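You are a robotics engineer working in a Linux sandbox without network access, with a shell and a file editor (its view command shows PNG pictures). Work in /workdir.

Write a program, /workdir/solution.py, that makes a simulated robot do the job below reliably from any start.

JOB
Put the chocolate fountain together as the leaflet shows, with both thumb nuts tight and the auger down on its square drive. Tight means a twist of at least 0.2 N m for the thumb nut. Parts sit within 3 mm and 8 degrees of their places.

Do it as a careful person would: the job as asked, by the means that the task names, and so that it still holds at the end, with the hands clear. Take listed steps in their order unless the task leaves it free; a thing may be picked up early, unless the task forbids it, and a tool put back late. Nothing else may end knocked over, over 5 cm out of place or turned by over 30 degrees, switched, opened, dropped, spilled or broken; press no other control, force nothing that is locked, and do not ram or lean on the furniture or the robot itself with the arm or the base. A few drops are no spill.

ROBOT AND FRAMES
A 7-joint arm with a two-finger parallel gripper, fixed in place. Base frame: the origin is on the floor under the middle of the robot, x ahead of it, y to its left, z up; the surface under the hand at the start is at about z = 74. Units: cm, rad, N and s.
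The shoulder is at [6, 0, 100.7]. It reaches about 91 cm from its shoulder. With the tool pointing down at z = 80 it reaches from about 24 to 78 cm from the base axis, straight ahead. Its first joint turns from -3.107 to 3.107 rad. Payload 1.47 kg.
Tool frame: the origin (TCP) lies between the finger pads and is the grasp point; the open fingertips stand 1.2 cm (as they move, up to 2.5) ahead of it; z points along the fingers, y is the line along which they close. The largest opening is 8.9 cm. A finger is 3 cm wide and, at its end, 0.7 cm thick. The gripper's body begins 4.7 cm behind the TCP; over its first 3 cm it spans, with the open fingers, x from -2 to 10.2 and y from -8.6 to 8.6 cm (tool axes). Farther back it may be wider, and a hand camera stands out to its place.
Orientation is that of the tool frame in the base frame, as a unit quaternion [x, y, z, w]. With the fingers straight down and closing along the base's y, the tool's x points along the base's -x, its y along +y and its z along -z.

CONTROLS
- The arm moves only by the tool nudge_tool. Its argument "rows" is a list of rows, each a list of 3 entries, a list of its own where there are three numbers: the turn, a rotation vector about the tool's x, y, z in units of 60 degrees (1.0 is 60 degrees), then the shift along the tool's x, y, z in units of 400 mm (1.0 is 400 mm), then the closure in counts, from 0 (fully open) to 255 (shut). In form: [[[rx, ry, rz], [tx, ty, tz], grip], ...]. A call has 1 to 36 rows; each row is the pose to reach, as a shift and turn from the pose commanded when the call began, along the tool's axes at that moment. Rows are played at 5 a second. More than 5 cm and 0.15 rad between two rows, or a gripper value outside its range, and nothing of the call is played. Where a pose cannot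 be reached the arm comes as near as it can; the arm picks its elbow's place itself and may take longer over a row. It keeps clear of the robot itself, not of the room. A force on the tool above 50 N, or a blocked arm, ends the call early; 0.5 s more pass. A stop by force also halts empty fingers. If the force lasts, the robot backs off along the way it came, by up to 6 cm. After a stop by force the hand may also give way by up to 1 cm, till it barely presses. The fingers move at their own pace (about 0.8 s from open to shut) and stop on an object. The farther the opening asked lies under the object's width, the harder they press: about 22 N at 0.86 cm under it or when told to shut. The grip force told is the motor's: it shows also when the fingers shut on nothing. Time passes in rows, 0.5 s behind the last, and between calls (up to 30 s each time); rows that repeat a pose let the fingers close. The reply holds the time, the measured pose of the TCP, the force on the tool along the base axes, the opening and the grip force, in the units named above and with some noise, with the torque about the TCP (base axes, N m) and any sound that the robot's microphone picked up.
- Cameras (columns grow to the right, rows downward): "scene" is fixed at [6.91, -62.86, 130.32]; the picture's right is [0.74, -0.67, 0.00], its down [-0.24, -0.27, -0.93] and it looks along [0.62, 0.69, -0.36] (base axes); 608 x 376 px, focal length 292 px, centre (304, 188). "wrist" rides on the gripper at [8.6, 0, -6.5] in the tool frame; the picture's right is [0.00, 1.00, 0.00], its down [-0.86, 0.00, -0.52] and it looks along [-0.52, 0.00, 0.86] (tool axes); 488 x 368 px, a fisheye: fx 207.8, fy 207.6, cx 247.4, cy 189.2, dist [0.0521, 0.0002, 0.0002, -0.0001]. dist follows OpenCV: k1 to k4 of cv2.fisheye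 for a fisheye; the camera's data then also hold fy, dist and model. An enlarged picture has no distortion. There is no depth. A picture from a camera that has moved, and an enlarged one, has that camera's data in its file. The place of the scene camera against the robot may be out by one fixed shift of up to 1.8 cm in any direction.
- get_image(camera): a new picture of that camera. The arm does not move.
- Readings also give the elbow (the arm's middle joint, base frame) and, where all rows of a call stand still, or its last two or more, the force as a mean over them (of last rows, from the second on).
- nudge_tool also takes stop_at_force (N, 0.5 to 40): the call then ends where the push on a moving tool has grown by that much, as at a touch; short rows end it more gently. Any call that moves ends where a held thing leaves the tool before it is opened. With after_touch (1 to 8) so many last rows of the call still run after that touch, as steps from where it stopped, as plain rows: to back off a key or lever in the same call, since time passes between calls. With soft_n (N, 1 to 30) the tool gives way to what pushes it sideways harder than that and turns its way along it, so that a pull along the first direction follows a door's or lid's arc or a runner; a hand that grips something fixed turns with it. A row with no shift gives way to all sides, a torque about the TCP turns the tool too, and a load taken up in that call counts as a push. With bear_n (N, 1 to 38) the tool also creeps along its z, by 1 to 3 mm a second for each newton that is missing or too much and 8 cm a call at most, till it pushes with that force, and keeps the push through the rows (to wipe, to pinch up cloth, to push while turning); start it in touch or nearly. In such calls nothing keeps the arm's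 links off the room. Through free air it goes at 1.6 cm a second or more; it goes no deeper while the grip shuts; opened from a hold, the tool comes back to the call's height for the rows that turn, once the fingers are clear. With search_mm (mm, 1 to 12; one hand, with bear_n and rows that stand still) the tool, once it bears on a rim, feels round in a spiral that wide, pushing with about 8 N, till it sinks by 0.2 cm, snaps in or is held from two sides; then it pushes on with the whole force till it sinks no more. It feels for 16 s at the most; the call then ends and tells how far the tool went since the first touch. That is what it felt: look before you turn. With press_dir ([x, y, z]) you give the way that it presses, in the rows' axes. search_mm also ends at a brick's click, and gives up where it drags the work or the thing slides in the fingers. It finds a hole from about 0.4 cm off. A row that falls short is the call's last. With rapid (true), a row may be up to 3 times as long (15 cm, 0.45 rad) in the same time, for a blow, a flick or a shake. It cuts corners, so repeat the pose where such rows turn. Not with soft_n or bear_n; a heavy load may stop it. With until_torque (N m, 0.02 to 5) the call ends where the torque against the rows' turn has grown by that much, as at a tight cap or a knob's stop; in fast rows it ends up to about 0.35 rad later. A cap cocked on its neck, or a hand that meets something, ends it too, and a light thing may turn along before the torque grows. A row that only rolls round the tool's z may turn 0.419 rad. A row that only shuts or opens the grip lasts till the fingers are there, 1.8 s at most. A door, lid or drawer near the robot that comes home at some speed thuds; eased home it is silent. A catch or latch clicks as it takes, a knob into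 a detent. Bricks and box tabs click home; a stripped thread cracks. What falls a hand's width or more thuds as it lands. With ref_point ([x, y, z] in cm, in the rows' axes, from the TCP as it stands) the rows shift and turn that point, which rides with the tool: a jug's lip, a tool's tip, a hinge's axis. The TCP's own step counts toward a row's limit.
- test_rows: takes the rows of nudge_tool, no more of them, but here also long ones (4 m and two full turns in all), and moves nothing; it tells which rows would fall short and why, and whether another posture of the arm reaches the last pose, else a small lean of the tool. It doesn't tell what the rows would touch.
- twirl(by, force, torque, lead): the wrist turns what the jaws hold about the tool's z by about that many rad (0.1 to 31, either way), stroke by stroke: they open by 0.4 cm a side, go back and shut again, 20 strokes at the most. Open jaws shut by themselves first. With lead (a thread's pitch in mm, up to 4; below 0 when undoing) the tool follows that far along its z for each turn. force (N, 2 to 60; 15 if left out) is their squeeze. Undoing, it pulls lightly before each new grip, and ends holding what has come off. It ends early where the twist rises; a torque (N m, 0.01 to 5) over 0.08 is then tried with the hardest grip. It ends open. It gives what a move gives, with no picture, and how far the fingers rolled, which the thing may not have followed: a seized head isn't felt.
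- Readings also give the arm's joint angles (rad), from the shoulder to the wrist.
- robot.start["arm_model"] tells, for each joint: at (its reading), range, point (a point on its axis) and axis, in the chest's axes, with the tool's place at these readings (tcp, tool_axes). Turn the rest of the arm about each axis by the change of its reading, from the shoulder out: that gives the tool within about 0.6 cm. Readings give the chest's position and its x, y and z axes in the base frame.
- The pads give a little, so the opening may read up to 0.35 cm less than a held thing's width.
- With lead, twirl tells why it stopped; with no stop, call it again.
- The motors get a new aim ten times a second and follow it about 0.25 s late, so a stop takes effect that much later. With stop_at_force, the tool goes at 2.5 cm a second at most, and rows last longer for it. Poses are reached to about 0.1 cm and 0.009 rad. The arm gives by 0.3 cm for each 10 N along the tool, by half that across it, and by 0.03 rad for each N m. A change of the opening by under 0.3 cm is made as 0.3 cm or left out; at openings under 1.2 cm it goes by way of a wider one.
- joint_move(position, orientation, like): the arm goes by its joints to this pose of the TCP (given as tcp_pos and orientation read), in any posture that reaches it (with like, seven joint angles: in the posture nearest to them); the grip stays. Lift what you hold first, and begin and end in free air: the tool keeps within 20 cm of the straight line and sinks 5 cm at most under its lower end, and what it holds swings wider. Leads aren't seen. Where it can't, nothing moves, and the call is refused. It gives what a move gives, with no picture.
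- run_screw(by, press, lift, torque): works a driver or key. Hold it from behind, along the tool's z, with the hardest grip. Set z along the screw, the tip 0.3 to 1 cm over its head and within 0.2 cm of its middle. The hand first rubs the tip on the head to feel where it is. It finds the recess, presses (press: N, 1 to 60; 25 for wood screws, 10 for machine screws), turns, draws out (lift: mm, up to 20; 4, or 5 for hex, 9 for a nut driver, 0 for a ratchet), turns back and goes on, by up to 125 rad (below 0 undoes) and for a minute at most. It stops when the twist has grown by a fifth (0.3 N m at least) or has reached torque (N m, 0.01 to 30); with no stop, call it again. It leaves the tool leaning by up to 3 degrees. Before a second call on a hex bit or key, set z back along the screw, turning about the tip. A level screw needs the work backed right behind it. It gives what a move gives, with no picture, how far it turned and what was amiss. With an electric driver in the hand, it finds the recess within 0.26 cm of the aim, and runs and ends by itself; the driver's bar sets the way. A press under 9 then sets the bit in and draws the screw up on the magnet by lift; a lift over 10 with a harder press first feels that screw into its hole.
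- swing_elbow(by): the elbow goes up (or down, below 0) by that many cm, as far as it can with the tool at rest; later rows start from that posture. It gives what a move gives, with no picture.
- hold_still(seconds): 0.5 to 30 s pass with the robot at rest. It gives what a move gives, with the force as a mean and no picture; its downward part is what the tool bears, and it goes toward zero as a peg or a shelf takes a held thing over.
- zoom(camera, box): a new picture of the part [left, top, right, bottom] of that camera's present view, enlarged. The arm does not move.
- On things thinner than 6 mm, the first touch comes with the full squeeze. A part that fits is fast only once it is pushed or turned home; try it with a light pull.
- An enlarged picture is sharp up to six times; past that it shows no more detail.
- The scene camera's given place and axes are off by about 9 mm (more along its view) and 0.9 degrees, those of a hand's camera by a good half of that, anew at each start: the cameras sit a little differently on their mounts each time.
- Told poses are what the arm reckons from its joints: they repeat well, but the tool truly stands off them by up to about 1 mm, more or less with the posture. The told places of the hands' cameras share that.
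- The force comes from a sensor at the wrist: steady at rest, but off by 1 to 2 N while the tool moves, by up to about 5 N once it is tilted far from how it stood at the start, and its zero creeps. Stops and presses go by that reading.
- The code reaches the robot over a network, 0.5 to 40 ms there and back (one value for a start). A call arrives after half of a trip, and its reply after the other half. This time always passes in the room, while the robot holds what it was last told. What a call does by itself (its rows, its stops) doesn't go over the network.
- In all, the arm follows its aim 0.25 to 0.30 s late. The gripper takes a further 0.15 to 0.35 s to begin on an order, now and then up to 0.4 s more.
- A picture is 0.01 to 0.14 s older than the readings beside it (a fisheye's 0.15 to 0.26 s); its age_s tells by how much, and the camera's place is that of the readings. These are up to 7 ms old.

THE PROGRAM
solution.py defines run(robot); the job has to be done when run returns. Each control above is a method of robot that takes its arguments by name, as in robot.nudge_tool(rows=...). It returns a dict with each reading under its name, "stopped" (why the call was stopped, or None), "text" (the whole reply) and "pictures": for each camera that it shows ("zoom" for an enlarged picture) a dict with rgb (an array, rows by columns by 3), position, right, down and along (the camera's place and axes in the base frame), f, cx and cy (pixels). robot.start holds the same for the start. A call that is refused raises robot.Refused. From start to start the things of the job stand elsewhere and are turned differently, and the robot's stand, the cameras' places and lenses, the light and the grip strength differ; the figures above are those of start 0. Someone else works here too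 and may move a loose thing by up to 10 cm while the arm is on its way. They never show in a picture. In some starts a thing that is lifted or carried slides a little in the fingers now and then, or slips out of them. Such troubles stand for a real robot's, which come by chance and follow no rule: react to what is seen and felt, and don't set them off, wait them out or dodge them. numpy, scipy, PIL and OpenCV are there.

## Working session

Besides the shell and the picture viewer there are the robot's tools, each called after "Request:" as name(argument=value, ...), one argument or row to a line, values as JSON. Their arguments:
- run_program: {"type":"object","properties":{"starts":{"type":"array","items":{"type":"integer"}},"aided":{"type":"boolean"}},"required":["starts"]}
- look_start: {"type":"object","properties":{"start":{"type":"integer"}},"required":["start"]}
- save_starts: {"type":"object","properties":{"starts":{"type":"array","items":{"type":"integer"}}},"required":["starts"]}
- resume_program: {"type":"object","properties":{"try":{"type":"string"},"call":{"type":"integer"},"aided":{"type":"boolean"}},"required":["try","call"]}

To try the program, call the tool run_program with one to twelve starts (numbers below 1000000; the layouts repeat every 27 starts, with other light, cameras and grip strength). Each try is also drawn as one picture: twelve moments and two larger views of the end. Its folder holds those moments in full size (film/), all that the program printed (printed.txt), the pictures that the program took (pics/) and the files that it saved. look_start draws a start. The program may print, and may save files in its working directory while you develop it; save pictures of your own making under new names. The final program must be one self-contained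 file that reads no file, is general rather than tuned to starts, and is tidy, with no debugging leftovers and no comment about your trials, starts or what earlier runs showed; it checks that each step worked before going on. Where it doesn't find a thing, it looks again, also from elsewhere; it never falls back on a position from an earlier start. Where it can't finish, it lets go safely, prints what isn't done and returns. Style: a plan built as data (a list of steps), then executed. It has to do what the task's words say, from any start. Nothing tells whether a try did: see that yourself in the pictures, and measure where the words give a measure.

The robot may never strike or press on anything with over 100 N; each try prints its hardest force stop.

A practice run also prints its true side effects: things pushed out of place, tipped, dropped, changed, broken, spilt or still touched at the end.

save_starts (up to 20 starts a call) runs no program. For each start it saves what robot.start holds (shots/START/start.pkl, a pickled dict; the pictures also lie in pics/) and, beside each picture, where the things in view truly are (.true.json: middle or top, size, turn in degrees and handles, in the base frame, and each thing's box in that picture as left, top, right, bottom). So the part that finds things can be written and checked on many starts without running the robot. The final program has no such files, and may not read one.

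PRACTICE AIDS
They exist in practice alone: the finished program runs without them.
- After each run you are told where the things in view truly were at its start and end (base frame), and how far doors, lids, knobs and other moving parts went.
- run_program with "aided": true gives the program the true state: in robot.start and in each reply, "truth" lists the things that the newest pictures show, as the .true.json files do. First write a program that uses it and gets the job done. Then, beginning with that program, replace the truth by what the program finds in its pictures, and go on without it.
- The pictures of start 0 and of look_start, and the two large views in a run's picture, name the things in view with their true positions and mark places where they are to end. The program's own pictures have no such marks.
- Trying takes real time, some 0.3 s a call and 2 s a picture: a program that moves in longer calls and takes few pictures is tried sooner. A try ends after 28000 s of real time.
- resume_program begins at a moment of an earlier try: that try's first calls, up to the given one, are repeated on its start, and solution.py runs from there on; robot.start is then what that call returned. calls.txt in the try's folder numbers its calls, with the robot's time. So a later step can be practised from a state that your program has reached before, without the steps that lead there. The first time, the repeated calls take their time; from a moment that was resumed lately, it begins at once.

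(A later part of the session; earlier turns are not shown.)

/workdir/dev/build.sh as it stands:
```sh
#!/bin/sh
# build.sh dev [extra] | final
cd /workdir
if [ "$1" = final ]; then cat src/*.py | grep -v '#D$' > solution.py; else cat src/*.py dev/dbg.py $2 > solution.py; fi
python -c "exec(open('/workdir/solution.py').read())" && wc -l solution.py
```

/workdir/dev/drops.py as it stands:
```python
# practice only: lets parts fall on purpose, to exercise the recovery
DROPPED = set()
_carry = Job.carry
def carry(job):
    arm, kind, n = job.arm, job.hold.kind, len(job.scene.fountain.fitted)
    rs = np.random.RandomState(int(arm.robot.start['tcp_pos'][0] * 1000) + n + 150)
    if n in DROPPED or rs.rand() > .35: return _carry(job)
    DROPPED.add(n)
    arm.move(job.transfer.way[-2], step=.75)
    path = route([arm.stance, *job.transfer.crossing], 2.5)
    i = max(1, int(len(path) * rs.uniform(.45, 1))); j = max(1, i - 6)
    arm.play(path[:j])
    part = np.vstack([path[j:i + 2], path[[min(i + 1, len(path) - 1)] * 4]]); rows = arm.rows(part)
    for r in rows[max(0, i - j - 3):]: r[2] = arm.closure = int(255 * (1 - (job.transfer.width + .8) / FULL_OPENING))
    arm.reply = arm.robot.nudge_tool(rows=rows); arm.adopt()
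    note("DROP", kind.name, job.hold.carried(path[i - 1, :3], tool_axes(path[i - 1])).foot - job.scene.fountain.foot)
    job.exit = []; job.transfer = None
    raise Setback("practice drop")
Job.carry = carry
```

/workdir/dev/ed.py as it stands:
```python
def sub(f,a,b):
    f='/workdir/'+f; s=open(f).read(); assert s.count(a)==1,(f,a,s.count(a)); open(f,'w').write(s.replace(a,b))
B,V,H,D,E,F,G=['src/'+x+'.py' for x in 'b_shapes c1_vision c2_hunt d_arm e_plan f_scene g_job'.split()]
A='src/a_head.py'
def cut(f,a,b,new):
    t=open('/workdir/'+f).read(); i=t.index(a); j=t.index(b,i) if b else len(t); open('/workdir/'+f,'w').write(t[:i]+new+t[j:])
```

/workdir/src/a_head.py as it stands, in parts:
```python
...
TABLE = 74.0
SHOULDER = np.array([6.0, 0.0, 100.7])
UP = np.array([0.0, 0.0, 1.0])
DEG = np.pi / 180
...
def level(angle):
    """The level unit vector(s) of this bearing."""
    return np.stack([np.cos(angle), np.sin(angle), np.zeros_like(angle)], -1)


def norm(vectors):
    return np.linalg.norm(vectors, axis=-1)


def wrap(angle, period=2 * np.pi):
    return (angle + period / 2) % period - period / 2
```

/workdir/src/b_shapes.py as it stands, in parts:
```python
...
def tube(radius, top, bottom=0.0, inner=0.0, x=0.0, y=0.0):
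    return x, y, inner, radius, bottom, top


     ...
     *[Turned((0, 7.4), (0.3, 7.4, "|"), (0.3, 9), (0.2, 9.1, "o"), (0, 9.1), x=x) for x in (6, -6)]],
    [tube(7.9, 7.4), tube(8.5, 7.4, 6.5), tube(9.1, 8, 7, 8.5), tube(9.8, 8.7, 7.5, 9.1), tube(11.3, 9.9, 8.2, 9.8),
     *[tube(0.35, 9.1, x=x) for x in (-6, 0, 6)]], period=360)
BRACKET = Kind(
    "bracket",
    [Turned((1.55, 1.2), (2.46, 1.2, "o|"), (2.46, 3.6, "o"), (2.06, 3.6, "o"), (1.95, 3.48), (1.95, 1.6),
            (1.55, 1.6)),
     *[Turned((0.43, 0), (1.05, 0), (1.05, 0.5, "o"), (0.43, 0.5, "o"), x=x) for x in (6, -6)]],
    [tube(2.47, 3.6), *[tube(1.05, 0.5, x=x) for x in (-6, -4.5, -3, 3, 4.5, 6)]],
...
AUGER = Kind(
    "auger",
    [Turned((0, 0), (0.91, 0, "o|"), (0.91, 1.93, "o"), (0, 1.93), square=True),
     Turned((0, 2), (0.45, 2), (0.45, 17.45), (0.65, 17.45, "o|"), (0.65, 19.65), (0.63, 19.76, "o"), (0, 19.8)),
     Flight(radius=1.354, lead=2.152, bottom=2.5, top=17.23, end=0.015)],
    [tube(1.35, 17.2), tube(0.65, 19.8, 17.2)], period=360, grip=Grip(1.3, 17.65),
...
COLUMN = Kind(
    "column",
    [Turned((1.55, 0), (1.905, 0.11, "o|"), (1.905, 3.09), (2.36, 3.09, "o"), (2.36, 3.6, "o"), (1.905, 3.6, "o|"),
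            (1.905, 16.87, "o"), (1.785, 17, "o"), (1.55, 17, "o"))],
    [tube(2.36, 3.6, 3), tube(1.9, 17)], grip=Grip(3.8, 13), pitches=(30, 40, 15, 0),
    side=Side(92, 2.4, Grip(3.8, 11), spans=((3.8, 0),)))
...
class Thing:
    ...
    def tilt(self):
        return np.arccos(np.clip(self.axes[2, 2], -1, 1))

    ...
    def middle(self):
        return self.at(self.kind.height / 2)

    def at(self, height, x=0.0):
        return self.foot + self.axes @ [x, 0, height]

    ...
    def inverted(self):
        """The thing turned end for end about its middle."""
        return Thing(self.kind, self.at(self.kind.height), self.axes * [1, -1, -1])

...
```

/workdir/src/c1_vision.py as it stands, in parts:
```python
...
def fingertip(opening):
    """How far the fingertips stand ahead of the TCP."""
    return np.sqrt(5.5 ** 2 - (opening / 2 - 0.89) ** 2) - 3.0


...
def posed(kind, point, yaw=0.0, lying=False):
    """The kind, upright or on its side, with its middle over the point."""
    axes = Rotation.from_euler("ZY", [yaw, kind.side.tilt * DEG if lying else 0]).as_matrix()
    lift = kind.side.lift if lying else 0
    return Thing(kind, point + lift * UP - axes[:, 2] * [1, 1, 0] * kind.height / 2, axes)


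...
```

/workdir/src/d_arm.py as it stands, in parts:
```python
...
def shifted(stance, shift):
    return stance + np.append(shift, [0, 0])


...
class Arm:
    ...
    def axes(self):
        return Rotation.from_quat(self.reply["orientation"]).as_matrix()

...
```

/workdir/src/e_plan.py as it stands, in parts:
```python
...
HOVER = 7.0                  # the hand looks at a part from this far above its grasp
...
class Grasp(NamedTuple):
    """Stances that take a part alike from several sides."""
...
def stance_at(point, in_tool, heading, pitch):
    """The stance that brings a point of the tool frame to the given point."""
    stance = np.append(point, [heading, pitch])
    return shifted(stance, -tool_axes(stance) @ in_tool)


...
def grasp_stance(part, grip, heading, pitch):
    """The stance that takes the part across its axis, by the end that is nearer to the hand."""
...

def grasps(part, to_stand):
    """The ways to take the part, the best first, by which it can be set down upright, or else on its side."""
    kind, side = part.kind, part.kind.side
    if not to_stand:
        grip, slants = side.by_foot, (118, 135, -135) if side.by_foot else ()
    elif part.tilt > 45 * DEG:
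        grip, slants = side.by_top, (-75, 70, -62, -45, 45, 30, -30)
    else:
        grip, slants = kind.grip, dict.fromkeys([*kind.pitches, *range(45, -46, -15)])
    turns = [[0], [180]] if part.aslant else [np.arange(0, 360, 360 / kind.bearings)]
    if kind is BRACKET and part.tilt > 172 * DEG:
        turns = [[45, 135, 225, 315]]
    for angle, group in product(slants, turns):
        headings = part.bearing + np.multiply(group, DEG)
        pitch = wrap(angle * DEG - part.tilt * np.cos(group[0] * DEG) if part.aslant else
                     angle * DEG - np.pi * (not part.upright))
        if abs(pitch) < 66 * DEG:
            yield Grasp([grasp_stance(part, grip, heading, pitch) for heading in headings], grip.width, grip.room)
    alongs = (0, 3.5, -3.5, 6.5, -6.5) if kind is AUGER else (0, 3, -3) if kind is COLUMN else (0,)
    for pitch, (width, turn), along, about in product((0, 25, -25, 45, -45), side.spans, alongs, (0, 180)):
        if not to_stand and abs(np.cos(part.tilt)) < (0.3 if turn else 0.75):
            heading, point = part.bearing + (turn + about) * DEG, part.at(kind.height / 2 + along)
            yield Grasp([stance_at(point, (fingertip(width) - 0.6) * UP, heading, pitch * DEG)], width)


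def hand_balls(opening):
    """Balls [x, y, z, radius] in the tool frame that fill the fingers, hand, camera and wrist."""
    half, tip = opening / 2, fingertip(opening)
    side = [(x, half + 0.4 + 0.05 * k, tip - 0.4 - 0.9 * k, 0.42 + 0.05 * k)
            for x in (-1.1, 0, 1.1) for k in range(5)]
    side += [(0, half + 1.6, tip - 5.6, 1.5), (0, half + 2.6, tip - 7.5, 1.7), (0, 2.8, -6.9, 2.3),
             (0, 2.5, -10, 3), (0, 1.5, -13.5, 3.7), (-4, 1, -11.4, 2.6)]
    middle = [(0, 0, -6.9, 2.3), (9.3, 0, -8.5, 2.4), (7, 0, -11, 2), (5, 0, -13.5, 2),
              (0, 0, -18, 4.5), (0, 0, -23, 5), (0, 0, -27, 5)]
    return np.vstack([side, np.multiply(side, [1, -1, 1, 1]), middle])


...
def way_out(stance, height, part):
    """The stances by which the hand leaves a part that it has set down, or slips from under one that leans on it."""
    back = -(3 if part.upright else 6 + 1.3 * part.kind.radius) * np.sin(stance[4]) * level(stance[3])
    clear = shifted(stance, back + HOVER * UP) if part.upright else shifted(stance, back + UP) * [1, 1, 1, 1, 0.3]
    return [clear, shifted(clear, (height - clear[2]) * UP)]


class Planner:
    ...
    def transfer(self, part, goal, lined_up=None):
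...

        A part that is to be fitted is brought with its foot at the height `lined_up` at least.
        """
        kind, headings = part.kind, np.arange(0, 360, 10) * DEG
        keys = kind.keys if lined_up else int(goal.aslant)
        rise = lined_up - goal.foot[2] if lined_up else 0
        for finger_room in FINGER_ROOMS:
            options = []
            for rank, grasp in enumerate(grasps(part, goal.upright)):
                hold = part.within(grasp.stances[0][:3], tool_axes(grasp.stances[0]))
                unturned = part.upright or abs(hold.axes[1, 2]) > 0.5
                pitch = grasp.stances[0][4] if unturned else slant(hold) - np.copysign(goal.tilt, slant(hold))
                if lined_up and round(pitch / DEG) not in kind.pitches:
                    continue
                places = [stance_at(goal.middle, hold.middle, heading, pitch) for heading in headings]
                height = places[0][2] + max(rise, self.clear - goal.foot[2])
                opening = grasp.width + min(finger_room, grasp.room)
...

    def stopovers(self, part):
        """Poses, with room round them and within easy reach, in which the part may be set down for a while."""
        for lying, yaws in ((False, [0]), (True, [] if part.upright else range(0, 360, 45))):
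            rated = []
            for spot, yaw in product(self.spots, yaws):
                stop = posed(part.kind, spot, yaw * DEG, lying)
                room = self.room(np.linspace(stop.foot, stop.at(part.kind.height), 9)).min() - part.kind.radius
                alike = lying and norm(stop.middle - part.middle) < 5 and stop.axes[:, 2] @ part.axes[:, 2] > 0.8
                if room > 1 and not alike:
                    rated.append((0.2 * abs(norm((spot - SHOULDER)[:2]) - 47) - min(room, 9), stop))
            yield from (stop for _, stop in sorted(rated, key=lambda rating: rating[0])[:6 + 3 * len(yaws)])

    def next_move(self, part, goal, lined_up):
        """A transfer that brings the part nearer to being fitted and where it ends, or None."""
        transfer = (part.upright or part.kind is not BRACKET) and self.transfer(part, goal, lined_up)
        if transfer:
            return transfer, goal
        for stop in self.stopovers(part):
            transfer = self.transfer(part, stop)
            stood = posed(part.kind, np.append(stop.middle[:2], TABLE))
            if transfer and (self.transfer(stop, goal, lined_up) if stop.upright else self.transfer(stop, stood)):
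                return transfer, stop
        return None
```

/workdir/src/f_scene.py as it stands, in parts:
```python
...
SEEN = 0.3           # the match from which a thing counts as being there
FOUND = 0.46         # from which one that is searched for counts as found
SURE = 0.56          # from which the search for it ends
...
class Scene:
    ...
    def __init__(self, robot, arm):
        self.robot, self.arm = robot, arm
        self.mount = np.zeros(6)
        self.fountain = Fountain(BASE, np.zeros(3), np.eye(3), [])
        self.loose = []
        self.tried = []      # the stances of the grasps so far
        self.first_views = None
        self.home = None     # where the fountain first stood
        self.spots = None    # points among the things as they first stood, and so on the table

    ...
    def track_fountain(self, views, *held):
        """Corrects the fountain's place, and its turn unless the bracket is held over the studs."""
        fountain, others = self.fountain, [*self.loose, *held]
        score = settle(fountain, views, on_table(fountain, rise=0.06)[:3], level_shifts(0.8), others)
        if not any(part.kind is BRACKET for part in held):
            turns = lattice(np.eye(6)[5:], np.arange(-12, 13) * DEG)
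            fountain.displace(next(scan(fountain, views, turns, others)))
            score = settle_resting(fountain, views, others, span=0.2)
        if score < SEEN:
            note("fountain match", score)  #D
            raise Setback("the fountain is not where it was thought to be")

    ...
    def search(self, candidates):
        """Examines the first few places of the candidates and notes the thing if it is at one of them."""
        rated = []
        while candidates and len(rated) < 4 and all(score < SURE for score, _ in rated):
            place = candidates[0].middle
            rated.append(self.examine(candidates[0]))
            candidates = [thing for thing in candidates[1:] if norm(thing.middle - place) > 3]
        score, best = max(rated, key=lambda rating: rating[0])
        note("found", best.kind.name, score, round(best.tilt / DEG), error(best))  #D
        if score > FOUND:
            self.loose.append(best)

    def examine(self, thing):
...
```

```bash
cd /workdir/dev; cat > t2.py <<'E'
from ed import *
sub(B,'''    [tube(7.9, 7.4), tube(8.5, 7.4, 6.5), tube(9.1, 8, 7, 8.5), tube(9.8, 8.7, 7.5, 9.1), tube(11.3, 9.9, 8.2, 9.8),
     *[tube(0.35, 9.1, x=x) for x in (-6, 0, 6)]], period=360)''',
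'''    [tube(7.9, 7.4), tube(8.7, 7.4, 6.5), *[tube(0.35, 9.1, x=x) for x in (-6, 0, 6)],
     *[tube(9.3 + rise, 7.9 + rise, 7 + rise, 8.7 + rise) for rise in np.arange(0, 2.1, 0.5)]], period=360)''')
cut(E,'def grasps(','def hand_balls','''def grasps(part, tilt):
    """The ways to take the part, the best first, by which it can be set down with that tilt."""
    kind, side = part.kind, part.kind.side
    if tilt > 172 * DEG:
        grip, slants = side.by_foot, (179, 165, -165, 150, -150, 135, -135)
    elif tilt > 8 * DEG:
        grip, slants = side.by_foot, (118, 135, -135, -150) if side.by_foot else ()
    elif part.tilt > 45 * DEG:
        grip, slants = side.by_top, (-75, 70, -62, -45, 45, 30, -30)
    else:
        grip, slants = kind.grip, dict.fromkeys([*kind.pitches, *range(45, -46, -15)])
    turns = [[0], [180]] if part.aslant else [np.arange(0, 360, 360 / kind.bearings)]
    if kind is BRACKET and part.tilt > 172 * DEG:
        turns = [[45, 135, 225, 315]]
    for angle, group in product(slants, turns):
        headings = part.bearing + np.multiply(group, DEG)
        pitch = wrap(angle * DEG - part.tilt * np.cos(group[0] * DEG) if part.aslant else
                     angle * DEG - np.pi * (not part.upright))
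        if abs(pitch) < 66 * DEG:
            yield Grasp([grasp_stance(part, grip, heading, pitch) for heading in headings], grip.width, grip.room)
    if 8 * DEG < tilt < 172 * DEG:
        yield from spanning_grasps(part)


def spanning_grasps(part):
    """The ways to take a lying part round its middle."""
    alongs = {AUGER: (0, 3.5, -3.5, 6.5, -6.5), COLUMN: (0, 3, -3)}.get(part.kind, (0,))
    offsets = (0,) if len(alongs) > 1 else (0, 0.9, -0.9)    # of the part from the pads' middle
    for offset, pitch, (width, turn), along, about in product(offsets, (0, 25, -25, 45, -45), part.kind.side.spans,
                                                              alongs, (0, 180)):
        if abs(np.cos(part.tilt)) < (0.3 if turn else 0.75):
            heading, point = part.bearing + (turn + about) * DEG, part.at(part.kind.height / 2 + along)
            yield Grasp([stance_at(point, [offset, 0, fingertip(width) - 0.6], heading, pitch * DEG)], width)


''')
sub(E,'enumerate(grasps(part, goal.upright))','enumerate(grasps(part, goal.tilt))')
cut(E,'    def stopovers(','','''    def stopovers(self, part):
        """Poses, with room round them and within easy reach, in which the part may be set down for a while."""
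        kind = part.kind
        groups = [[posed(kind, spot) for spot in self.spots]]
        if not part.upright:
            groups.append([posed(kind, spot, yaw * DEG, True) for spot in self.spots for yaw in range(0, 360, 45)])
        if part.tilt > 100 * DEG and kind.side.by_foot:
            groups.append([stop.inverted() for stop in groups[0]])
        for stops, count in zip(groups, (6, 30, 6)):
            rated = []
            for stop in stops:
                room = self.room(np.linspace(stop.foot, stop.at(kind.height), 9)).min() - kind.radius
                alike = norm(stop.middle - part.middle) < 5 and stop.axes[:, 2] @ part.axes[:, 2] > 0.8
                if room > 1 and (stop.upright or not alike):
                    rated.append((0.2 * abs(norm((stop.middle - SHOULDER)[:2]) - 47) - min(room, 9), stop))
            yield from (stop for _, stop in sorted(rated, key=lambda rating: rating[0])[:count])

    def next_move(self, part, goal, lined_up):
        """A transfer that brings the part nearer to being fitted and where it ends, or None."""
        def leads_on(stop):
            if stop.aslant:
                return self.transfer(stop, posed(part.kind, np.append(stop.middle[:2], TABLE)))
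            return not stop.upright or self.transfer(stop, goal, lined_up)

        transfer = (part.upright or part.kind is not BRACKET) and self.transfer(part, goal, lined_up)
        if transfer:
            return transfer, goal
        for stop in self.stopovers(part):
            transfer = self.transfer(part, stop)
            if transfer and leads_on(stop):
                return transfer, stop
        return None


''')
sub(F,'''        if score > FOUND:
            self.loose.append(best)
''','''        if score > max(SEEN, FOUND - 0.04 * self.misses[best.kind]):
            self.loose.append(best)
        else:
            self.misses[best.kind] += 1
''')
sub(F,'''FOUND = 0.46         # from which one that is searched for counts as found''','''FOUND = 0.42         # from which one that is searched for counts as found; less after each vain search''')
sub(F,'''        self.first_views = None
''','''        self.misses = Counter()
        self.first_views = None
''')
sub(F,'''        if score < SEEN:
            self.loose.remove(thing)''','''        if score < SEEN * (1 if thing.upright else 0.7):
            self.loose.remove(thing)''')
E
python t2.py; time python t1.py
```

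```text
(-1, 0, 133) True 3 ['lay', np.float64(34.8), 1.6, array([36., 25., 85., 78., -2.]), array([ 44., -14.,  76., 284., -45.])]
(0, np.int64(150), 133) True 3 ['lay', np.float64(31.0), 1.6, array([44.,  4., 85., 61., -2.]), array([ 56., -17.,  76., 157., -45.])]
(3, np.int64(180), 133) True 6 ['lay', np.float64(40.4), 1.6, array([ 50.,   6.,  85., 244.,  25.]), array([ 61., -25.,  77., 115., -18.])]
(6, np.int64(0), 133) True 3 ['lay', np.float64(30.5), 1.6, array([39., -8., 85., 88., -2.]), array([ 51., -30.,  76., 160., -45.])]
(9, np.int64(90), 133) True 54 ['lay', np.float64(31.7), 1.6, array([ 31.,  -2.,  85., 176., -15.]), array([ 61., -38.,  77.,  88.,  28.])]
(12, np.int64(90), 133) True 5 ['lay', np.float64(44.4), 1.6, array([ 46.,   2.,  85., 178.,  25.]), array([ 46., -29.,  77., 119., -18.])]
(0, np.int64(90), 47) True 1 ['stand', np.float64(27.8), 1.6, array([ 40.,  13.,  85., 172.,   2.]), array([ 53., -17.,  77., 227., -45.])]
(3, np.int64(20), 47) True 1 ['stand', np.float64(39.0), 1.6, array([ 48., -13.,  85., 283., -15.]), array([ 59., -25.,  77., 245., -62.])]
(6, np.int64(90), 47) True 1 ['stand', np.float64(31.4), 1.6, array([ 48.,   1.,  85., 169.,  -2.]), array([ 52., -31.,  77.,  41.,  45.])]
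(9, np.int64(180), 47) True 1 ['stand', np.float64(30.1), 1.6, array([ 39., -14.,  85., 278.,   2.]), array([ 60., -31.,  77., 271., -45.])]
(12, np.int64(60), 47) True 1 ['stand', np.float64(29.9), 1.6, array([ 44.,  -3.,  85., 152.,  -2.]), array([ 47., -32.,  77., 132.,  45.])]
(0, np.int64(270), 90) True 3 ['lay', np.float64(33.6), 1.6, array([ 55.,  11.,  85., 174.,   0.]), array([ 58., -17.,  77.,  57.,   0.])]
(3, np.int64(30), 90) True 7 ['lay', np.float64(46.1), 1.6, array([ 49., -12.,  85., 112.,  25.]), array([ 61., -26.,  77.,  26.,  25.])]
(6, np.int64(30), 90) True 4 ['lay', np.float64(48.3), 1.6, array([ 43.,  -7.,  85., 297., -25.]), array([ 53., -30.,  77., 250., -25.])]
(9, np.int64(270), 90) True 6 ['lay', np.float64(55.2), 1.6, array([ 46.,  -3.,  84., 177., -25.]), array([ 60., -31.,  77., 301., -25.])]
(12, np.int64(90), 90) True 6 ['lay', np.float64(35.1), 1.6, array([ 45.,   2.,  85., 178.,   0.]), array([ 47., -30.,  77.,  30.,   0.])]
(0, np.int64(60), 180) True 1 ['lay', np.float64(45.8), 1.6, array([ 43.,  16.,  85., 138.,  45.]), array([ 56., -17.,  76., 157., -45.])]
(3, np.int64(30), 180) True 5 ['lay', np.float64(56.9), 1.6, array([ 49., -13.,  84., 113.,  45.]), array([ 62., -30.,  76., 250., -45.])]
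(6, np.int64(60), 180) True 2 ['lay', np.float64(48.7), 1.6, array([ 45.,  -2.,  85., 322.,  45.]), array([ 51., -30.,  76., 160., -45.])]
(9, np.int64(60), 180) True 46 ['lay', np.float64(52.8), 1.6, array([ 34.,   3.,  85., 141.,  45.]), array([ 55., -31.,  76., 161., -45.])]
(12, np.int64(30), 180) True 43 ['lay', np.float64(45.2), 1.6, array([ 41.,  -6.,  85., 135., -30.]), array([ 46., -32.,  77., 232., -30.])]
real	1m44.631s
user	3m21.807s
sys	0m1.436s
```

```bash
cd /workdir; cat > dev/t2.py <<'E'
from ed import *
cut(E,'    back = -(3 if part.upright','    return [clear,','''    back = -(6 + 1.3 * part.kind.radius if part.aslant else 3) * np.sin(stance[4]) * level(stance[3])
    clear = shifted(stance, back + UP) * [1, 1, 1, 1, 0.3] if part.aslant else shifted(stance, back + HOVER * UP)
''')
E
(cd dev; python t2.py); ls runs | sed 's/_.*//' | uniq -c | tr '\n' ' '; echo; grep -c "" runs/0{12,13,14,15,16,17,18,19,27}_*/printed.txt | wc -l; grep -H "slipped\|not seen between" runs/*/printed.txt | sed 's/runs.//; s/.printed.txt//' | cut -c1-90
```

```text
      1 002       1 003       1 004       1 005       1 006       1 007       1 008       1 009       2 010      12 011       4 012       1 013       1 014       1 015      12 016       8 017       9 018       8 019       7 020       1 021       1 022       1 023       1 024       7 025       2 026       8 027 
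52
012_start10:medium tier: it is not seen between the fingers
012_start12:thumb nut: it slipped out of the fingers
017_start1:auger: it slipped out of the fingers
017_start7:thumb nut: it slipped out of the fingers
017_start7:thumb nut: it slipped out of the fingers
017_start7:thumb nut: it slipped out of the fingers
018_start1:thumb nut: it slipped out of the fingers
018_start1:thumb nut: it slipped out of the fingers
018_start1:large tier: it slipped out of the fingers
018_start16:bracket: it slipped out of the fingers
019_start11:large tier: it slipped out of the fingers
019_start11:large tier: it slipped out of the fingers
019_start11:large tier: it slipped out of the fingers
020_start10:thumb nut: it slipped out of the fingers
020_start10:auger: it slipped out of the fingers
020_start10:crown: it slipped out of the fingers
020_start11:medium tier: it slipped out of the fingers
020_start11:medium tier: it slipped out of the fingers
020_start11:spacer: it slipped out of the fingers
020_start12:bracket: it slipped out of the fingers
020_start3:column: it slipped out of the fingers
020_start3:large tier: it slipped out of the fingers
022_start13:thumb nut: it slipped out of the fingers
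022_start13:thumb nut: it slipped out of the fingers
025_start0:thumb nut: it slipped out of the fingers
027_start120:thumb nut: it slipped out of the fingers
```

```bash
cd /workdir; sed -e 's/rs.rand() > .35/rs.rand() > (.5 if n == 0 else 1)/; s/rs.uniform(.45, 1)/rs.uniform(.85, 1.05)/; s/i = max(1, int(\(.*\))); j/i = min(len(path), max(1, int(\1))); j/; s/+ n + 150/+ n + 170/' dev/drops.py > dev/drops2.py; echo "del PLAN[3:]" >> dev/drops2.py; sed -i 's/rows\[max(0, i - j - 3):\]/rows[max(0, i - j - 2):]/' dev/drops2.py; grep -n "i = " dev/drops2.py; dev/build.sh dev dev/drops2.py
```

```text
11:    i = min(len(path), max(1, int(len(path) * rs.uniform(.85, 1.05)))); j = max(1, i - 6)
1936 solution.py
```

Request:
run_program(
  starts=[120,108,110,113,116,118,1,6],
  aided=true,
)

```text
start 120: the program ran to its end; ended at 1943 s after 733 calls; force stops 0; side effects: none; picture: runs/028_start120/film.png
truly, at the start (base frame, cm): fountain base middle [37.6, 22.6, 78.9], turned -84.0 degrees; column bracket middle [51.2, -10.3, 75.8], turned 53.0 degrees; white auger middle [55.3, 5.2, 84.5], turned -110.0 degrees; steel column middle [65.2, 4.1, 82.5], turned 46.0 degrees; large tier middle [52.0, 47.8, 75.4], turned -95.0 degrees; black spacer middle [53.9, 24.2, 74.9], turned -66.0 degrees; medium tier middle [23.7, 44.5, 75.4], turned -28.0 degrees; black spacer middle [43.7, 5.7, 74.9], turned 66.0 degrees; small tier middle [23.6, -3.4, 75.4], turned 159.0 degrees; steel crown middle [36.9, 56.5, 75.5], turned -160.0 degrees; thumb nut middle [37.9, 49.7, 75.0], turned 129.0 degrees; thumb nut middle [28.2, 56.9, 75.0], turned -73.0 degrees
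truly, at the end (base frame, cm): fountain base middle [37.6, 22.6, 78.9], turned -85.0 degrees; column bracket middle [37.6, 22.7, 83.2], turned 95.0 degrees; white auger middle [55.3, 5.2, 84.5], turned -110.0 degrees; steel column middle [65.2, 4.1, 82.5], turned 46.0 degrees; large tier middle [52.0, 47.8, 75.4], turned -95.0 degrees; black spacer middle [53.9, 24.2, 74.9], turned -66.0 degrees; medium tier middle [23.7, 44.5, 75.4], turned -28.0 degrees; black spacer middle [43.7, 5.7, 74.9], turned 66.0 degrees; small tier middle [23.6, -3.4, 75.4], turned 159.0 degrees; steel crown middle [36.9, 56.5, 75.5], turned -160.0 degrees; thumb nut middle [38.1, 16.7, 82.9], turned -139.0 degrees; thumb nut middle [37.0, 28.6, 82.9], turned -135.0 degrees
thumb nut: practice drop
thumb nut: practice drop
thumb nut: it slipped out of the fingers
The fountain is assembled.

start 108: the program ran to its end; ended at 2260 s after 1049 calls; force stops 0; side effects: cf nut0 on the floor; picture: runs/028_start108/film.png
truly, at the start (base frame, cm): fountain base middle [52.8, 9.6, 78.9], turned -85.0 degrees; column bracket middle [61.2, -14.8, 75.8], turned -114.0 degrees; white auger middle [71.5, -9.5, 84.5], turned -95.0 degrees; steel column middle [73.6, 7.9, 82.5], turned -155.0 degrees; large tier middle [65.0, 35.0, 75.4], turned -79.0 degrees; black spacer middle [49.5, -7.9, 74.9], turned -74.0 degrees; medium tier middle [48.6, 30.3, 75.4], turned -86.0 degrees; black spacer middle [42.8, -10.6, 74.9], turned -78.0 degrees; small tier middle [46.3, -20.8, 75.4], turned -69.0 degrees; steel crown middle [51.4, 42.6, 75.5], turned -74.0 degrees; thumb nut middle [36.7, 34.1, 75.0], turned -175.0 degrees; thumb nut middle [37.6, 14.2, 75.0], turned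 159.0 degrees
truly, at the end (base frame, cm): fountain base middle [52.8, 9.6, 78.9], turned -86.0 degrees; column bracket middle [52.8, 9.6, 83.2], turned -86.0 degrees; white auger middle [71.5, -9.5, 84.5], turned -95.0 degrees; steel column middle [73.6, 7.9, 82.5], turned -155.0 degrees; large tier middle [65.0, 35.0, 75.4], turned -79.0 degrees; black spacer middle [49.5, -7.9, 74.9], turned -74.0 degrees; medium tier middle [49.2, 30.3, 75.4], turned -87.0 degrees; black spacer middle [42.8, -10.6, 74.9], turned -78.0 degrees; small tier middle [46.3, -20.8, 75.4], turned -69.0 degrees; steel crown middle [51.4, 42.6, 75.5], turned -74.0 degrees; thumb nut middle [53.2, 3.6, 82.9], turned 10.0 degrees
bracket: practice drop
thumb nut: practice drop
thumb nut: the fingers did not close on it
thumb nut: practice drop
thumb nut: it is nowhere to be seen
thumb nut: it is nowhere to be seen
thumb nut: it is nowhere to be seen
thumb nut: it is nowhere to be seen
thumb nut: it is nowhere to be seen
thumb nut: the fingers did not close on it
Not fitted: thumb nut

start 110: the program ran to its end; ended at 1536 s after 536 calls; force stops 0; side effects: none; picture: runs/028_start110/film.png
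truly, at the start (base frame, cm): fountain base middle [67.1, 1.7, 78.9], turned 88.0 degrees; column bracket middle [70.2, -23.8, 75.8], turned -85.0 degrees; white auger middle [79.3, -17.8, 84.5], turned -100.0 degrees; steel column middle [85.2, -8.3, 82.5], turned -46.0 degrees; large tier middle [71.2, 24.0, 75.4], turned -87.0 degrees; black spacer middle [59.4, -16.1, 74.9], turned -110.0 degrees; medium tier middle [55.1, 23.0, 75.4], turned -91.0 degrees; black spacer middle [50.5, -6.4, 74.9], turned -12.0 degrees; small tier middle [56.1, -26.4, 75.4], turned -77.0 degrees; steel crown middle [65.2, 35.7, 75.5], turned -86.0 degrees; thumb nut middle [46.7, 36.2, 75.0], turned -110.0 degrees; thumb nut middle [51.4, 1.7, 75.0], turned 67.0 degrees; silver trophy middle [59.6, -37.4, 78.4], turned -89.0 degrees
truly, at the end (base frame, cm): fountain base middle [67.1, 1.7, 78.9], turned 88.0 degrees; column bracket middle [67.1, 1.7, 83.2], turned -92.0 degrees; white auger middle [79.3, -17.8, 84.5], turned -100.0 degrees; steel column middle [85.2, -8.3, 82.5], turned -46.0 degrees; large tier middle [71.2, 24.0, 75.4], turned -87.0 degrees; black spacer middle [59.4, -16.1, 74.9], turned -110.0 degrees; medium tier middle [55.1, 23.0, 75.4], turned -91.0 degrees; black spacer middle [50.5, -6.4, 74.9], turned -12.0 degrees; small tier middle [56.1, -26.4, 75.4], turned -77.0 degrees; steel crown middle [65.2, 35.7, 75.5], turned -86.0 degrees; thumb nut middle [66.8, -4.3, 82.9], turned 171.0 degrees; thumb nut middle [67.3, 7.7, 82.9], turned -24.0 degrees; auger holder middle [79.3, -17.8, 75.5], turned -100.0 degrees
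thumb nut: practice drop
thumb nut: the fingers did not close on it
thumb nut: practice drop
The fountain is assembled.

start 113: the program ran to its end; ended at 2011 s after 761 calls; force stops 0; side effects: none; picture: runs/028_start113/film.png
truly, at the start (base frame, cm): fountain base middle [52.6, 5.7, 78.9], turned 88.0 degrees; column bracket middle [62.4, -31.3, 75.8], turned 1.0 degrees; white auger middle [64.0, -15.4, 84.5], turned -89.0 degrees; steel column middle [73.9, -16.5, 82.5], turned -53.0 degrees; large tier middle [69.6, 32.3, 75.4], turned -119.0 degrees; black spacer middle [50.2, -13.1, 74.9], turned -72.0 degrees; medium tier middle [44.2, 25.6, 75.4], turned -94.0 degrees; black spacer middle [38.8, -11.8, 74.9], turned 69.0 degrees; small tier middle [42.0, -22.7, 75.4], turned 78.0 degrees; steel crown middle [45.6, 37.7, 75.5], turned -122.0 degrees; thumb nut middle [37.6, 44.4, 75.0], turned -48.0 degrees; thumb nut middle [36.2, 7.9, 75.0], turned -46.0 degrees
truly, at the end (base frame, cm): fountain base middle [52.6, 5.6, 78.9], turned 87.0 degrees; column bracket middle [52.6, 5.7, 83.2], turned -93.0 degrees; white auger middle [64.0, -15.4, 84.5], turned -89.0 degrees; steel column middle [73.9, -16.5, 82.5], turned -53.0 degrees; large tier middle [69.6, 32.3, 75.4], turned -119.0 degrees; black spacer middle [48.0, -12.1, 74.9], turned -71.0 degrees; medium tier middle [44.2, 25.6, 75.4], turned -94.0 degrees; black spacer middle [38.8, -11.8, 74.9], turned 69.0 degrees; small tier middle [42.0, -22.7, 75.4], turned 78.0 degrees; steel crown middle [45.6, 37.7, 75.5], turned -122.0 degrees; thumb nut middle [52.3, -0.4, 82.9], turned 159.0 degrees; thumb nut middle [52.9, 11.6, 82.9], turned -52.0 degrees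; auger holder middle [64.0, -15.4, 75.5], turned -89.0 degrees
bracket: practice drop
bracket: the hand met something on its way down
thumb nut: practice drop
thumb nut: practice drop
thumb nut: it slipped out of the fingers
The fountain is assembled.

start 116: the program ran to its end; ended at 1815 s after 664 calls; force stops 0; side effects: none; picture: runs/028_start116/film.png
truly, at the start (base frame, cm): fountain base middle [49.8, 18.4, 78.9], turned -84.0 degrees; column bracket middle [51.8, -5.2, 75.8], turned -84.0 degrees; white auger middle [64.9, -2.9, 84.5], turned -80.0 degrees; steel column middle [71.1, 4.9, 82.5], turned 5.0 degrees; large tier middle [56.0, 40.2, 75.4], turned -83.0 degrees; black spacer middle [40.2, -1.9, 74.9], turned -104.0 degrees; medium tier middle [40.2, 38.4, 75.4], turned 178.0 degrees; black spacer middle [68.1, 14.0, 74.9], turned 83.0 degrees; small tier middle [40.2, -13.0, 75.4], turned 50.0 degrees; steel crown middle [40.8, 50.2, 75.5], turned -103.0 degrees; thumb nut middle [29.4, 43.7, 75.0], turned -101.0 degrees; thumb nut middle [64.3, 21.1, 75.0], turned -36.0 degrees
truly, at the end (base frame, cm): fountain base middle [49.8, 18.4, 78.9], turned -84.0 degrees; column bracket middle [49.9, 18.4, 83.2], turned -84.0 degrees; white auger middle [64.9, -2.9, 84.5], turned -80.0 degrees; steel column middle [71.1, 4.9, 82.5], turned 5.0 degrees; large tier middle [56.0, 40.2, 75.4], turned -83.0 degrees; black spacer middle [40.2, -1.9, 74.9], turned -104.0 degrees; medium tier middle [40.2, 38.4, 75.4], turned 178.0 degrees; black spacer middle [68.1, 14.0, 74.9], turned 83.0 degrees; small tier middle [40.2, -13.0, 75.4], turned 50.0 degrees; steel crown middle [40.8, 50.2, 75.5], turned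 -103.0 degrees; thumb nut middle [49.2, 24.3, 82.9], turned 138.0 degrees; thumb nut middle [50.4, 12.4, 82.9], turned 18.0 degrees
bracket: practice drop
thumb nut: practice drop
thumb nut: practice drop
The fountain is assembled.

start 118: the program ran to its end; ended at 723 s after 364 calls; force stops 0; side effects: none; picture: runs/028_start118/film.png
truly, at the start (base frame, cm): fountain base middle [45.2, -1.9, 78.9], turned -96.0 degrees; column bracket middle [60.6, -29.5, 75.8], turned 168.0 degrees; white auger middle [57.7, -19.1, 84.5], turned -91.0 degrees; steel column middle [61.3, -10.7, 82.5], turned -162.0 degrees; large tier middle [55.3, 19.9, 75.4], turned -98.0 degrees; black spacer middle [46.7, -19.0, 74.9], turned -160.0 degrees; medium tier middle [38.7, 21.5, 75.4], turned -90.0 degrees; black spacer middle [64.3, -38.0, 74.9], turned 141.0 degrees; small tier middle [43.8, -30.9, 75.4], turned -84.0 degrees; steel crown middle [49.4, 33.1, 75.5], turned 179.0 degrees; thumb nut middle [58.2, 33.1, 75.0], turned -31.0 degrees; thumb nut middle [41.1, 32.8, 75.0], turned -91.0 degrees
truly, at the end (base frame, cm): fountain base middle [45.2, -1.9, 78.9], turned -96.0 degrees; column bracket middle [49.5, -5.9, 84.5], turned -112.0 degrees; white auger middle [57.7, -19.1, 84.5], turned -91.0 degrees; steel column middle [58.1, -30.0, 82.5], turned -162.0 degrees; large tier middle [55.3, 19.9, 75.4], turned -98.0 degrees; black spacer middle [46.7, -19.0, 74.9], turned -160.0 degrees; medium tier middle [38.7, 21.5, 75.4], turned -90.0 degrees; black spacer middle [64.3, -38.0, 74.9], turned 141.0 degrees; small tier middle [43.8, -30.9, 75.4], turned -84.0 degrees; steel crown middle [49.4, 33.1, 75.5], turned 179.0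 degrees; thumb nut middle [58.2, 33.1, 75.0], turned -31.0 degrees; thumb nut middle [41.1, 32.8, 75.0], turned -91.0 degrees; silver trophy middle [42.8, -40.9, 78.4], turned -93.0 degrees; auger holder middle [57.7, -19.1, 75.5], turned -91.0 degrees; green t-shirt middle [43.2, -67.1, 76.6], its own corners (two of the hem, then the upper outer ends) [[45.0, -67.9, 74.1], [41.8, -61.9, 74.1], [39.8, -58.2, 74.5], [49.5, -74.7, 74.1]], the middle of its top edge [43.7, -55.6, 74.1], 24% lying open
bracket: practice drop
bracket: there was no way to take it
bracket: there was no way to take it
bracket: there was no way to take it
bracket: there was no way to take it
bracket: there was no way to take it
bracket: there was no way to take it
bracket: there was no way to take it
Not fitted: bracket, thumb nut, thumb nut

start 1: the program ran to its end; ended at 1582 s after 549 calls; force stops 0; side effects: none; picture: runs/028_start1/film.png
truly, at the start (base frame, cm): fountain base middle [63.4, 13.1, 78.9], turned 96.0 degrees; column bracket middle [59.7, -7.9, 75.8], turned -82.0 degrees; white auger middle [67.8, -9.3, 84.5], turned -85.0 degrees; steel column middle [71.4, -24.7, 82.5], turned -152.0 degrees; large tier middle [63.7, 39.1, 75.4], turned -88.0 degrees; black spacer middle [50.0, -5.7, 74.9], turned -132.0 degrees; medium tier middle [42.3, 12.5, 75.4], turned 59.0 degrees; black spacer middle [42.6, -3.1, 74.9], turned 94.0 degrees; small tier middle [43.2, -22.1, 75.4], turned -40.0 degrees; steel crown middle [51.1, 42.7, 75.5], turned -96.0 degrees; thumb nut middle [44.6, 38.0, 75.0], turned -98.0 degrees; thumb nut middle [50.2, 27.6, 75.0], turned 10.0 degrees
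truly, at the end (base frame, cm): fountain base middle [63.4, 13.0, 78.9], turned 96.0 degrees; column bracket middle [63.4, 13.1, 83.2], turned -84.0 degrees; white auger middle [67.8, -9.3, 84.5], turned -85.0 degrees; steel column middle [71.4, -24.7, 82.5], turned -152.0 degrees; large tier middle [63.7, 39.1, 75.4], turned -88.0 degrees; black spacer middle [50.0, -5.7, 74.9], turned -132.0 degrees; medium tier middle [42.3, 12.5, 75.4], turned 59.0 degrees; black spacer middle [42.6, -3.1, 74.9], turned 94.0 degrees; small tier middle [43.2, -22.1, 75.4], turned -40.0 degrees; steel crown middle [51.1, 42.7, 75.5], turned -96.0 degrees; thumb nut middle [62.8, 19.0, 82.9], turned -126.0 degrees; thumb nut middle [64.0, 7.1, 82.9], turned -53.0 degrees; fountain leaflet middle [92.5, 16.3, 87.3], turned -84.0 degrees
bracket: practice drop
thumb nut: practice drop
thumb nut: it slipped out of the fingers
The fountain is assembled.

start 6: the program ran to its end; ended at 1457 s after 593 calls; force stops 0; side effects: none; picture: runs/028_start6/film.png
truly, at the start (base frame, cm): fountain base middle [64.2, 12.2, 78.9], turned 91.0 degrees; column bracket middle [60.7, -10.6, 75.8], turned -102.0 degrees; white auger middle [71.4, -9.8, 84.5], turned -104.0 degrees; steel column middle [73.8, -19.9, 82.5], turned -139.0 degrees; large tier middle [62.8, 38.1, 75.4], turned -57.0 degrees; black spacer middle [43.4, 20.1, 74.9], turned 101.0 degrees; medium tier middle [42.3, 33.1, 75.4], turned 18.0 degrees; black spacer middle [45.6, 3.4, 74.9], turned -117.0 degrees; small tier middle [44.4, -14.0, 75.4], turned -135.0 degrees; steel crown middle [45.8, 46.6, 75.5], turned -40.0 degrees; thumb nut middle [46.4, 12.5, 75.0], turned 141.0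 degrees; thumb nut middle [41.3, 13.0, 75.0], turned 93.0 degrees
truly, at the end (base frame, cm): fountain base middle [64.2, 12.2, 78.9], turned 91.0 degrees; column bracket middle [64.3, 12.3, 83.2], turned -89.0 degrees; white auger middle [71.4, -9.8, 84.5], turned -104.0 degrees; steel column middle [73.8, -19.9, 82.5], turned -139.0 degrees; large tier middle [62.8, 38.1, 75.4], turned -57.0 degrees; black spacer middle [43.4, 20.1, 74.9], turned 101.0 degrees; medium tier middle [42.3, 33.1, 75.4], turned 18.0 degrees; black spacer middle [45.6, 3.4, 74.9], turned -117.0 degrees; small tier middle [44.4, -14.0, 75.4], turned -135.0 degrees; steel crown middle [45.8, 46.6, 75.5], turned -40.0 degrees; thumb nut middle [64.3, 6.2, 82.9], turned 2.0 degrees; thumb nut middle [62.6, 16.0, 82.7], turned -43.0 degrees; silver trophy middle [56.8, -27.7, 78.4], turned -86.0 degrees; green t-shirt middle [60.3, -53.6, 76.6], its own corners (two of the hem, then the upper outer ends) [[62.1, -54.2, 74.1], [58.3, -48.7, 74.1], [55.9, -45.2, 74.5], [67.4, -60.4, 74.1]], the middle of its top edge [59.4, -42.1, 74.1], 24% lying open
thumb nut: practice drop
thumb nut: practice drop
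thumb nut: there was no way to take it
thumb nut: there was no way to take it
thumb nut: there was no way to take it
thumb nut: there was no way to take it
thumb nut: there was no way to take it
thumb nut: there was no way to take it
thumb nut: there was no way to take it
Not fitted: thumb nut
```

```bash
cd /workdir; for s in 120 108 110 113 116 118 1 6; do echo == $s; grep -E "DROP|SETBACK|BLOCKED|TOUCH|found|cpu|Traceb|set down|^STOP|FITTED" runs/028_start$s/notes.txt | grep -v "practice drop" | sed 's/thumb nut/nut/; s/the commanded pose.*one//; s/stopped in //; s/ y-\?0.0//' | cut -c1-100 | uniq -w 28 | head -32 | tr '\n' ';'; echo; done
```

```text
== 120
FITTED bracket [0.01 0.03 0.01];DROP nut [ 0.54 -5.95 14.98];found nut 0.64 90 [ 0.08 -0.09  0.13] t90;set down [-0.01  0.    0.05];found nut 0.71 90 [ 0.01 -0.04  0.14] t90;set down [-0.    0.   -0.01];FITTED nut [ 0.05 -0.05 -0.05];DROP nut [-0.26 10.02 14.42];found nut 0.70 180 [-0.48 16.66 -7.7 ] t0;set down [-0.02  0.02  0.14];found nut 0.73 90 [ 0.01 -0.03  0.15] t90;set down [-0.04  0.04  0.17];STOP row 7: the held thing left the tool;  [0.01 0.02 0.07] [0.0, 0.6, 0.5] [48.93 -8.8  93.55];SETBACK nut it slipped out of the fingers 1256.00;found nut 0.76 90 [ 0.02 -0.08  0.13] t90;set down [0.   0.04 0.07];found nut 0.72 90 [ 0.04 -0.09  0.16] t90;set down [ 0.01 -0.03  0.05];FITTED nut [-0.09 -0.02  0.  ];cpu 463.63 299 MB;
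== 108
DROP bracket [ 3.13 -5.24 13.42];found bracket 0.77 16 [-0.02  0.1   0.16] y1.6 t16;set down [-0.01 -0.02  0.19];FITTED bracket [ 0.02 -0.01 -0.04];DROP nut [ 0.59 -5.94 15.01];found nut 0.73 180 [-0.04  0.04  0.16] t180;set down [-0.    0.01  0.46];found nut 0.69 90 [-0.    0.04  0.13] t90;set down [-0.03 -0.03  0.08];found nut 0.68 91 [0.   0.01 0.11] t90;set down [ 0.05 -0.04  0.1 ];FITTED nut [-0.12 -0.04  0.05];SETBACK nut the fingers did not close on it 1271.50;found nut 0.80 0 [-0.09  0.04  0.12] t0;DROP nut [-3.82  8.94 14.41];found nut 0.27 88 [ -6.76 -22.85  -7.19] t0;SETBACK nut it is nowhere to be seen 1550.30;found nut 0.27 86 [ -6.46 -22.94  -7.07] t0;SETBACK nut it is nowhere to be seen 1683.10;found nut 0.29 83 [ -6.54 -22.92  -7.07] t0;SETBACK nut it is nowhere to be seen 1816.90;found nut 0.28 85 [ -6.75 -22.86  -7.08] t0;SETBACK nut it is nowhere to be seen 1950.90;found nut 0.27 90 [ -6.99 -22.78  -7.22] t0;SETBACK nut it is nowhere to be seen 2084.00;found nut 0.31 80 [-6.06 26.89 -7.03] t0;SETBACK nut the fingers did not close on it 2253.50;cpu 739.00 356 MB;
== 110
FITTED bracket [0.06 0.01 0.05];DROP nut [-3.23  4.33 15.01];found nut 0.78 0 [-0.06 -0.02  0.16] t0;FITTED nut [-0.14 -0.01 -0.05];SETBACK nut the fingers did not close on it 688.20;found nut 0.76 0 [-0.05 -0.05  0.15] t0;DROP nut [-4.07 -0.14 15.02];found nut 0.63 90 [-0.1  -0.01  0.16] t90;set down [-0.02 -0.03  0.09];found nut 0.67 88 [-0.11 -0.05  0.16] t90;set down [ 0.   -0.01  0.27];FITTED nut [-0.03 -0.02  0.03];cpu 351.23 277 MB;
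== 113
DROP bracket [  5.69 -10.84  23.78];found bracket 0.62 90 [-0.05  0.08  0.14] y1.8 t90;found spacer 0.14 0 [-0.74 56.66 -0.2 ] t0;TOUCH [0.08 0.04 0.68];SETBACK bracket the hand met something on its way down 310.00;found bracket 0.67 78 [-0.1   0.07  0.13] y39.4 t78;found spacer 0.58 0 [-0.06  0.17 -0.03] t0;set down [ 0.06 -0.02 -0.02];FITTED bracket [ 0.06  0.02 -0.02];DROP nut [-3.5   5.22 14.38];found nut 0.67 180 [-0.11  0.02  0.23] t180;set down [-0.01 -0.05  0.38];found nut 0.71 90 [-0.05  0.05  0.17] t90;set down [ 0.01 -0.03 -0.08];FITTED nut [-0.07  0.01  0.06];DROP nut [ 0.35 -4.12 15.02];found nut 0.61 90 [-0.13 -0.02  0.17] t90;STOP row 18: the held thing left the tool;  [ 0.46  3.   -0.04] [0.1, 0.0, 0.3] [ 55.46 -15.    91.1;SETBACK nut it slipped out of the fingers 1471.20;found nut 0.60 90 [-0.12  0.07  0.15] t90;set down [-0.01 -0.02 -0.09];FITTED nut [-0.01 -0.01  0.05];cpu 494.05 310 MB;
== 116
DROP bracket [ 1.39 -4.66 13.38];found bracket 0.74 13 [-0.04 -0.04  0.16] y1.2 t13;set down [ 0.   -0.02  0.17];FITTED bracket [0.01 0.06 0.02];DROP nut [ 0.44 -6.02 14.98];found nut 0.74 180 [0.04 0.   0.14] t180;set down [-0.06  0.03  0.39];found nut 0.75 90 [ 0.01 -0.1   0.09] t90;set down [ 0.04 -0.02 -0.03];FITTED nut [ 0.1  -0.04 -0.06];DROP nut [-2.42  7.04 14.4 ];found nut 0.68 90 [ 0.04 -0.05  0.09] t90;set down [-0.   -0.03  0.11];found nut 0.74 90 [ 0.01 -0.05  0.14] t90;set down [ 0.02 -0.06 -0.01];FITTED nut [-0.17  0.    0.04];cpu 415.24 296 MB;
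== 118
DROP bracket [ 2.88 -2.62 23.09];found bracket 0.75 12 [-0.07 -0.02  0.14] y0.6 t12;set down [ 0.06 -0.01  0.01];SETBACK bracket there was no way to take it 284.50;cpu 223.51 251 MB;
== 1
DROP bracket [-0.13 -4.9  13.38];found bracket 0.77 7 [ 0.08 -0.14  0.22] t7;FITTED bracket [ 0.05  0.02 -0.03];DROP nut [-0.46 -3.78 15.04];found nut 0.69 90 [ 0.04 -0.15  0.19] t90;set down [ 0.03 -0.02  0.16];found nut 0.69 90 [ 0.15 -0.12  0.22] t90;set down [0.04 0.05 0.1 ];FITTED nut [ 0.02 -0.    0.04];STOP row 7: the held thing left the tool;  [-2.11  2.7  -6.33] [0.6, -0.4, 1.2] [52.89 29.7  81.35];SETBACK nut it slipped out of the fingers 1084.30;found nut 0.78 0 [ 0.13 -0.09  0.14] t0;FITTED nut [-0.14 -0.02  0.04];cpu 344.89 277 MB;
== 6
FITTED bracket [ 0.04  0.04 -0.  ];DROP nut [-6.43 -2.9  15.04];found nut 0.55 91 [0.05 0.18 0.11] t90;set down [ 0.01 -0.04  0.12];FITTED nut [-0.03 -0.06 -0.05];DROP nut [-2.14  7.24 14.4 ];found nut 0.64 164 [0.08 0.23 0.15] t164;SETBACK nut there was no way to take it 895.40;cpu 438.24 279 MB;
```

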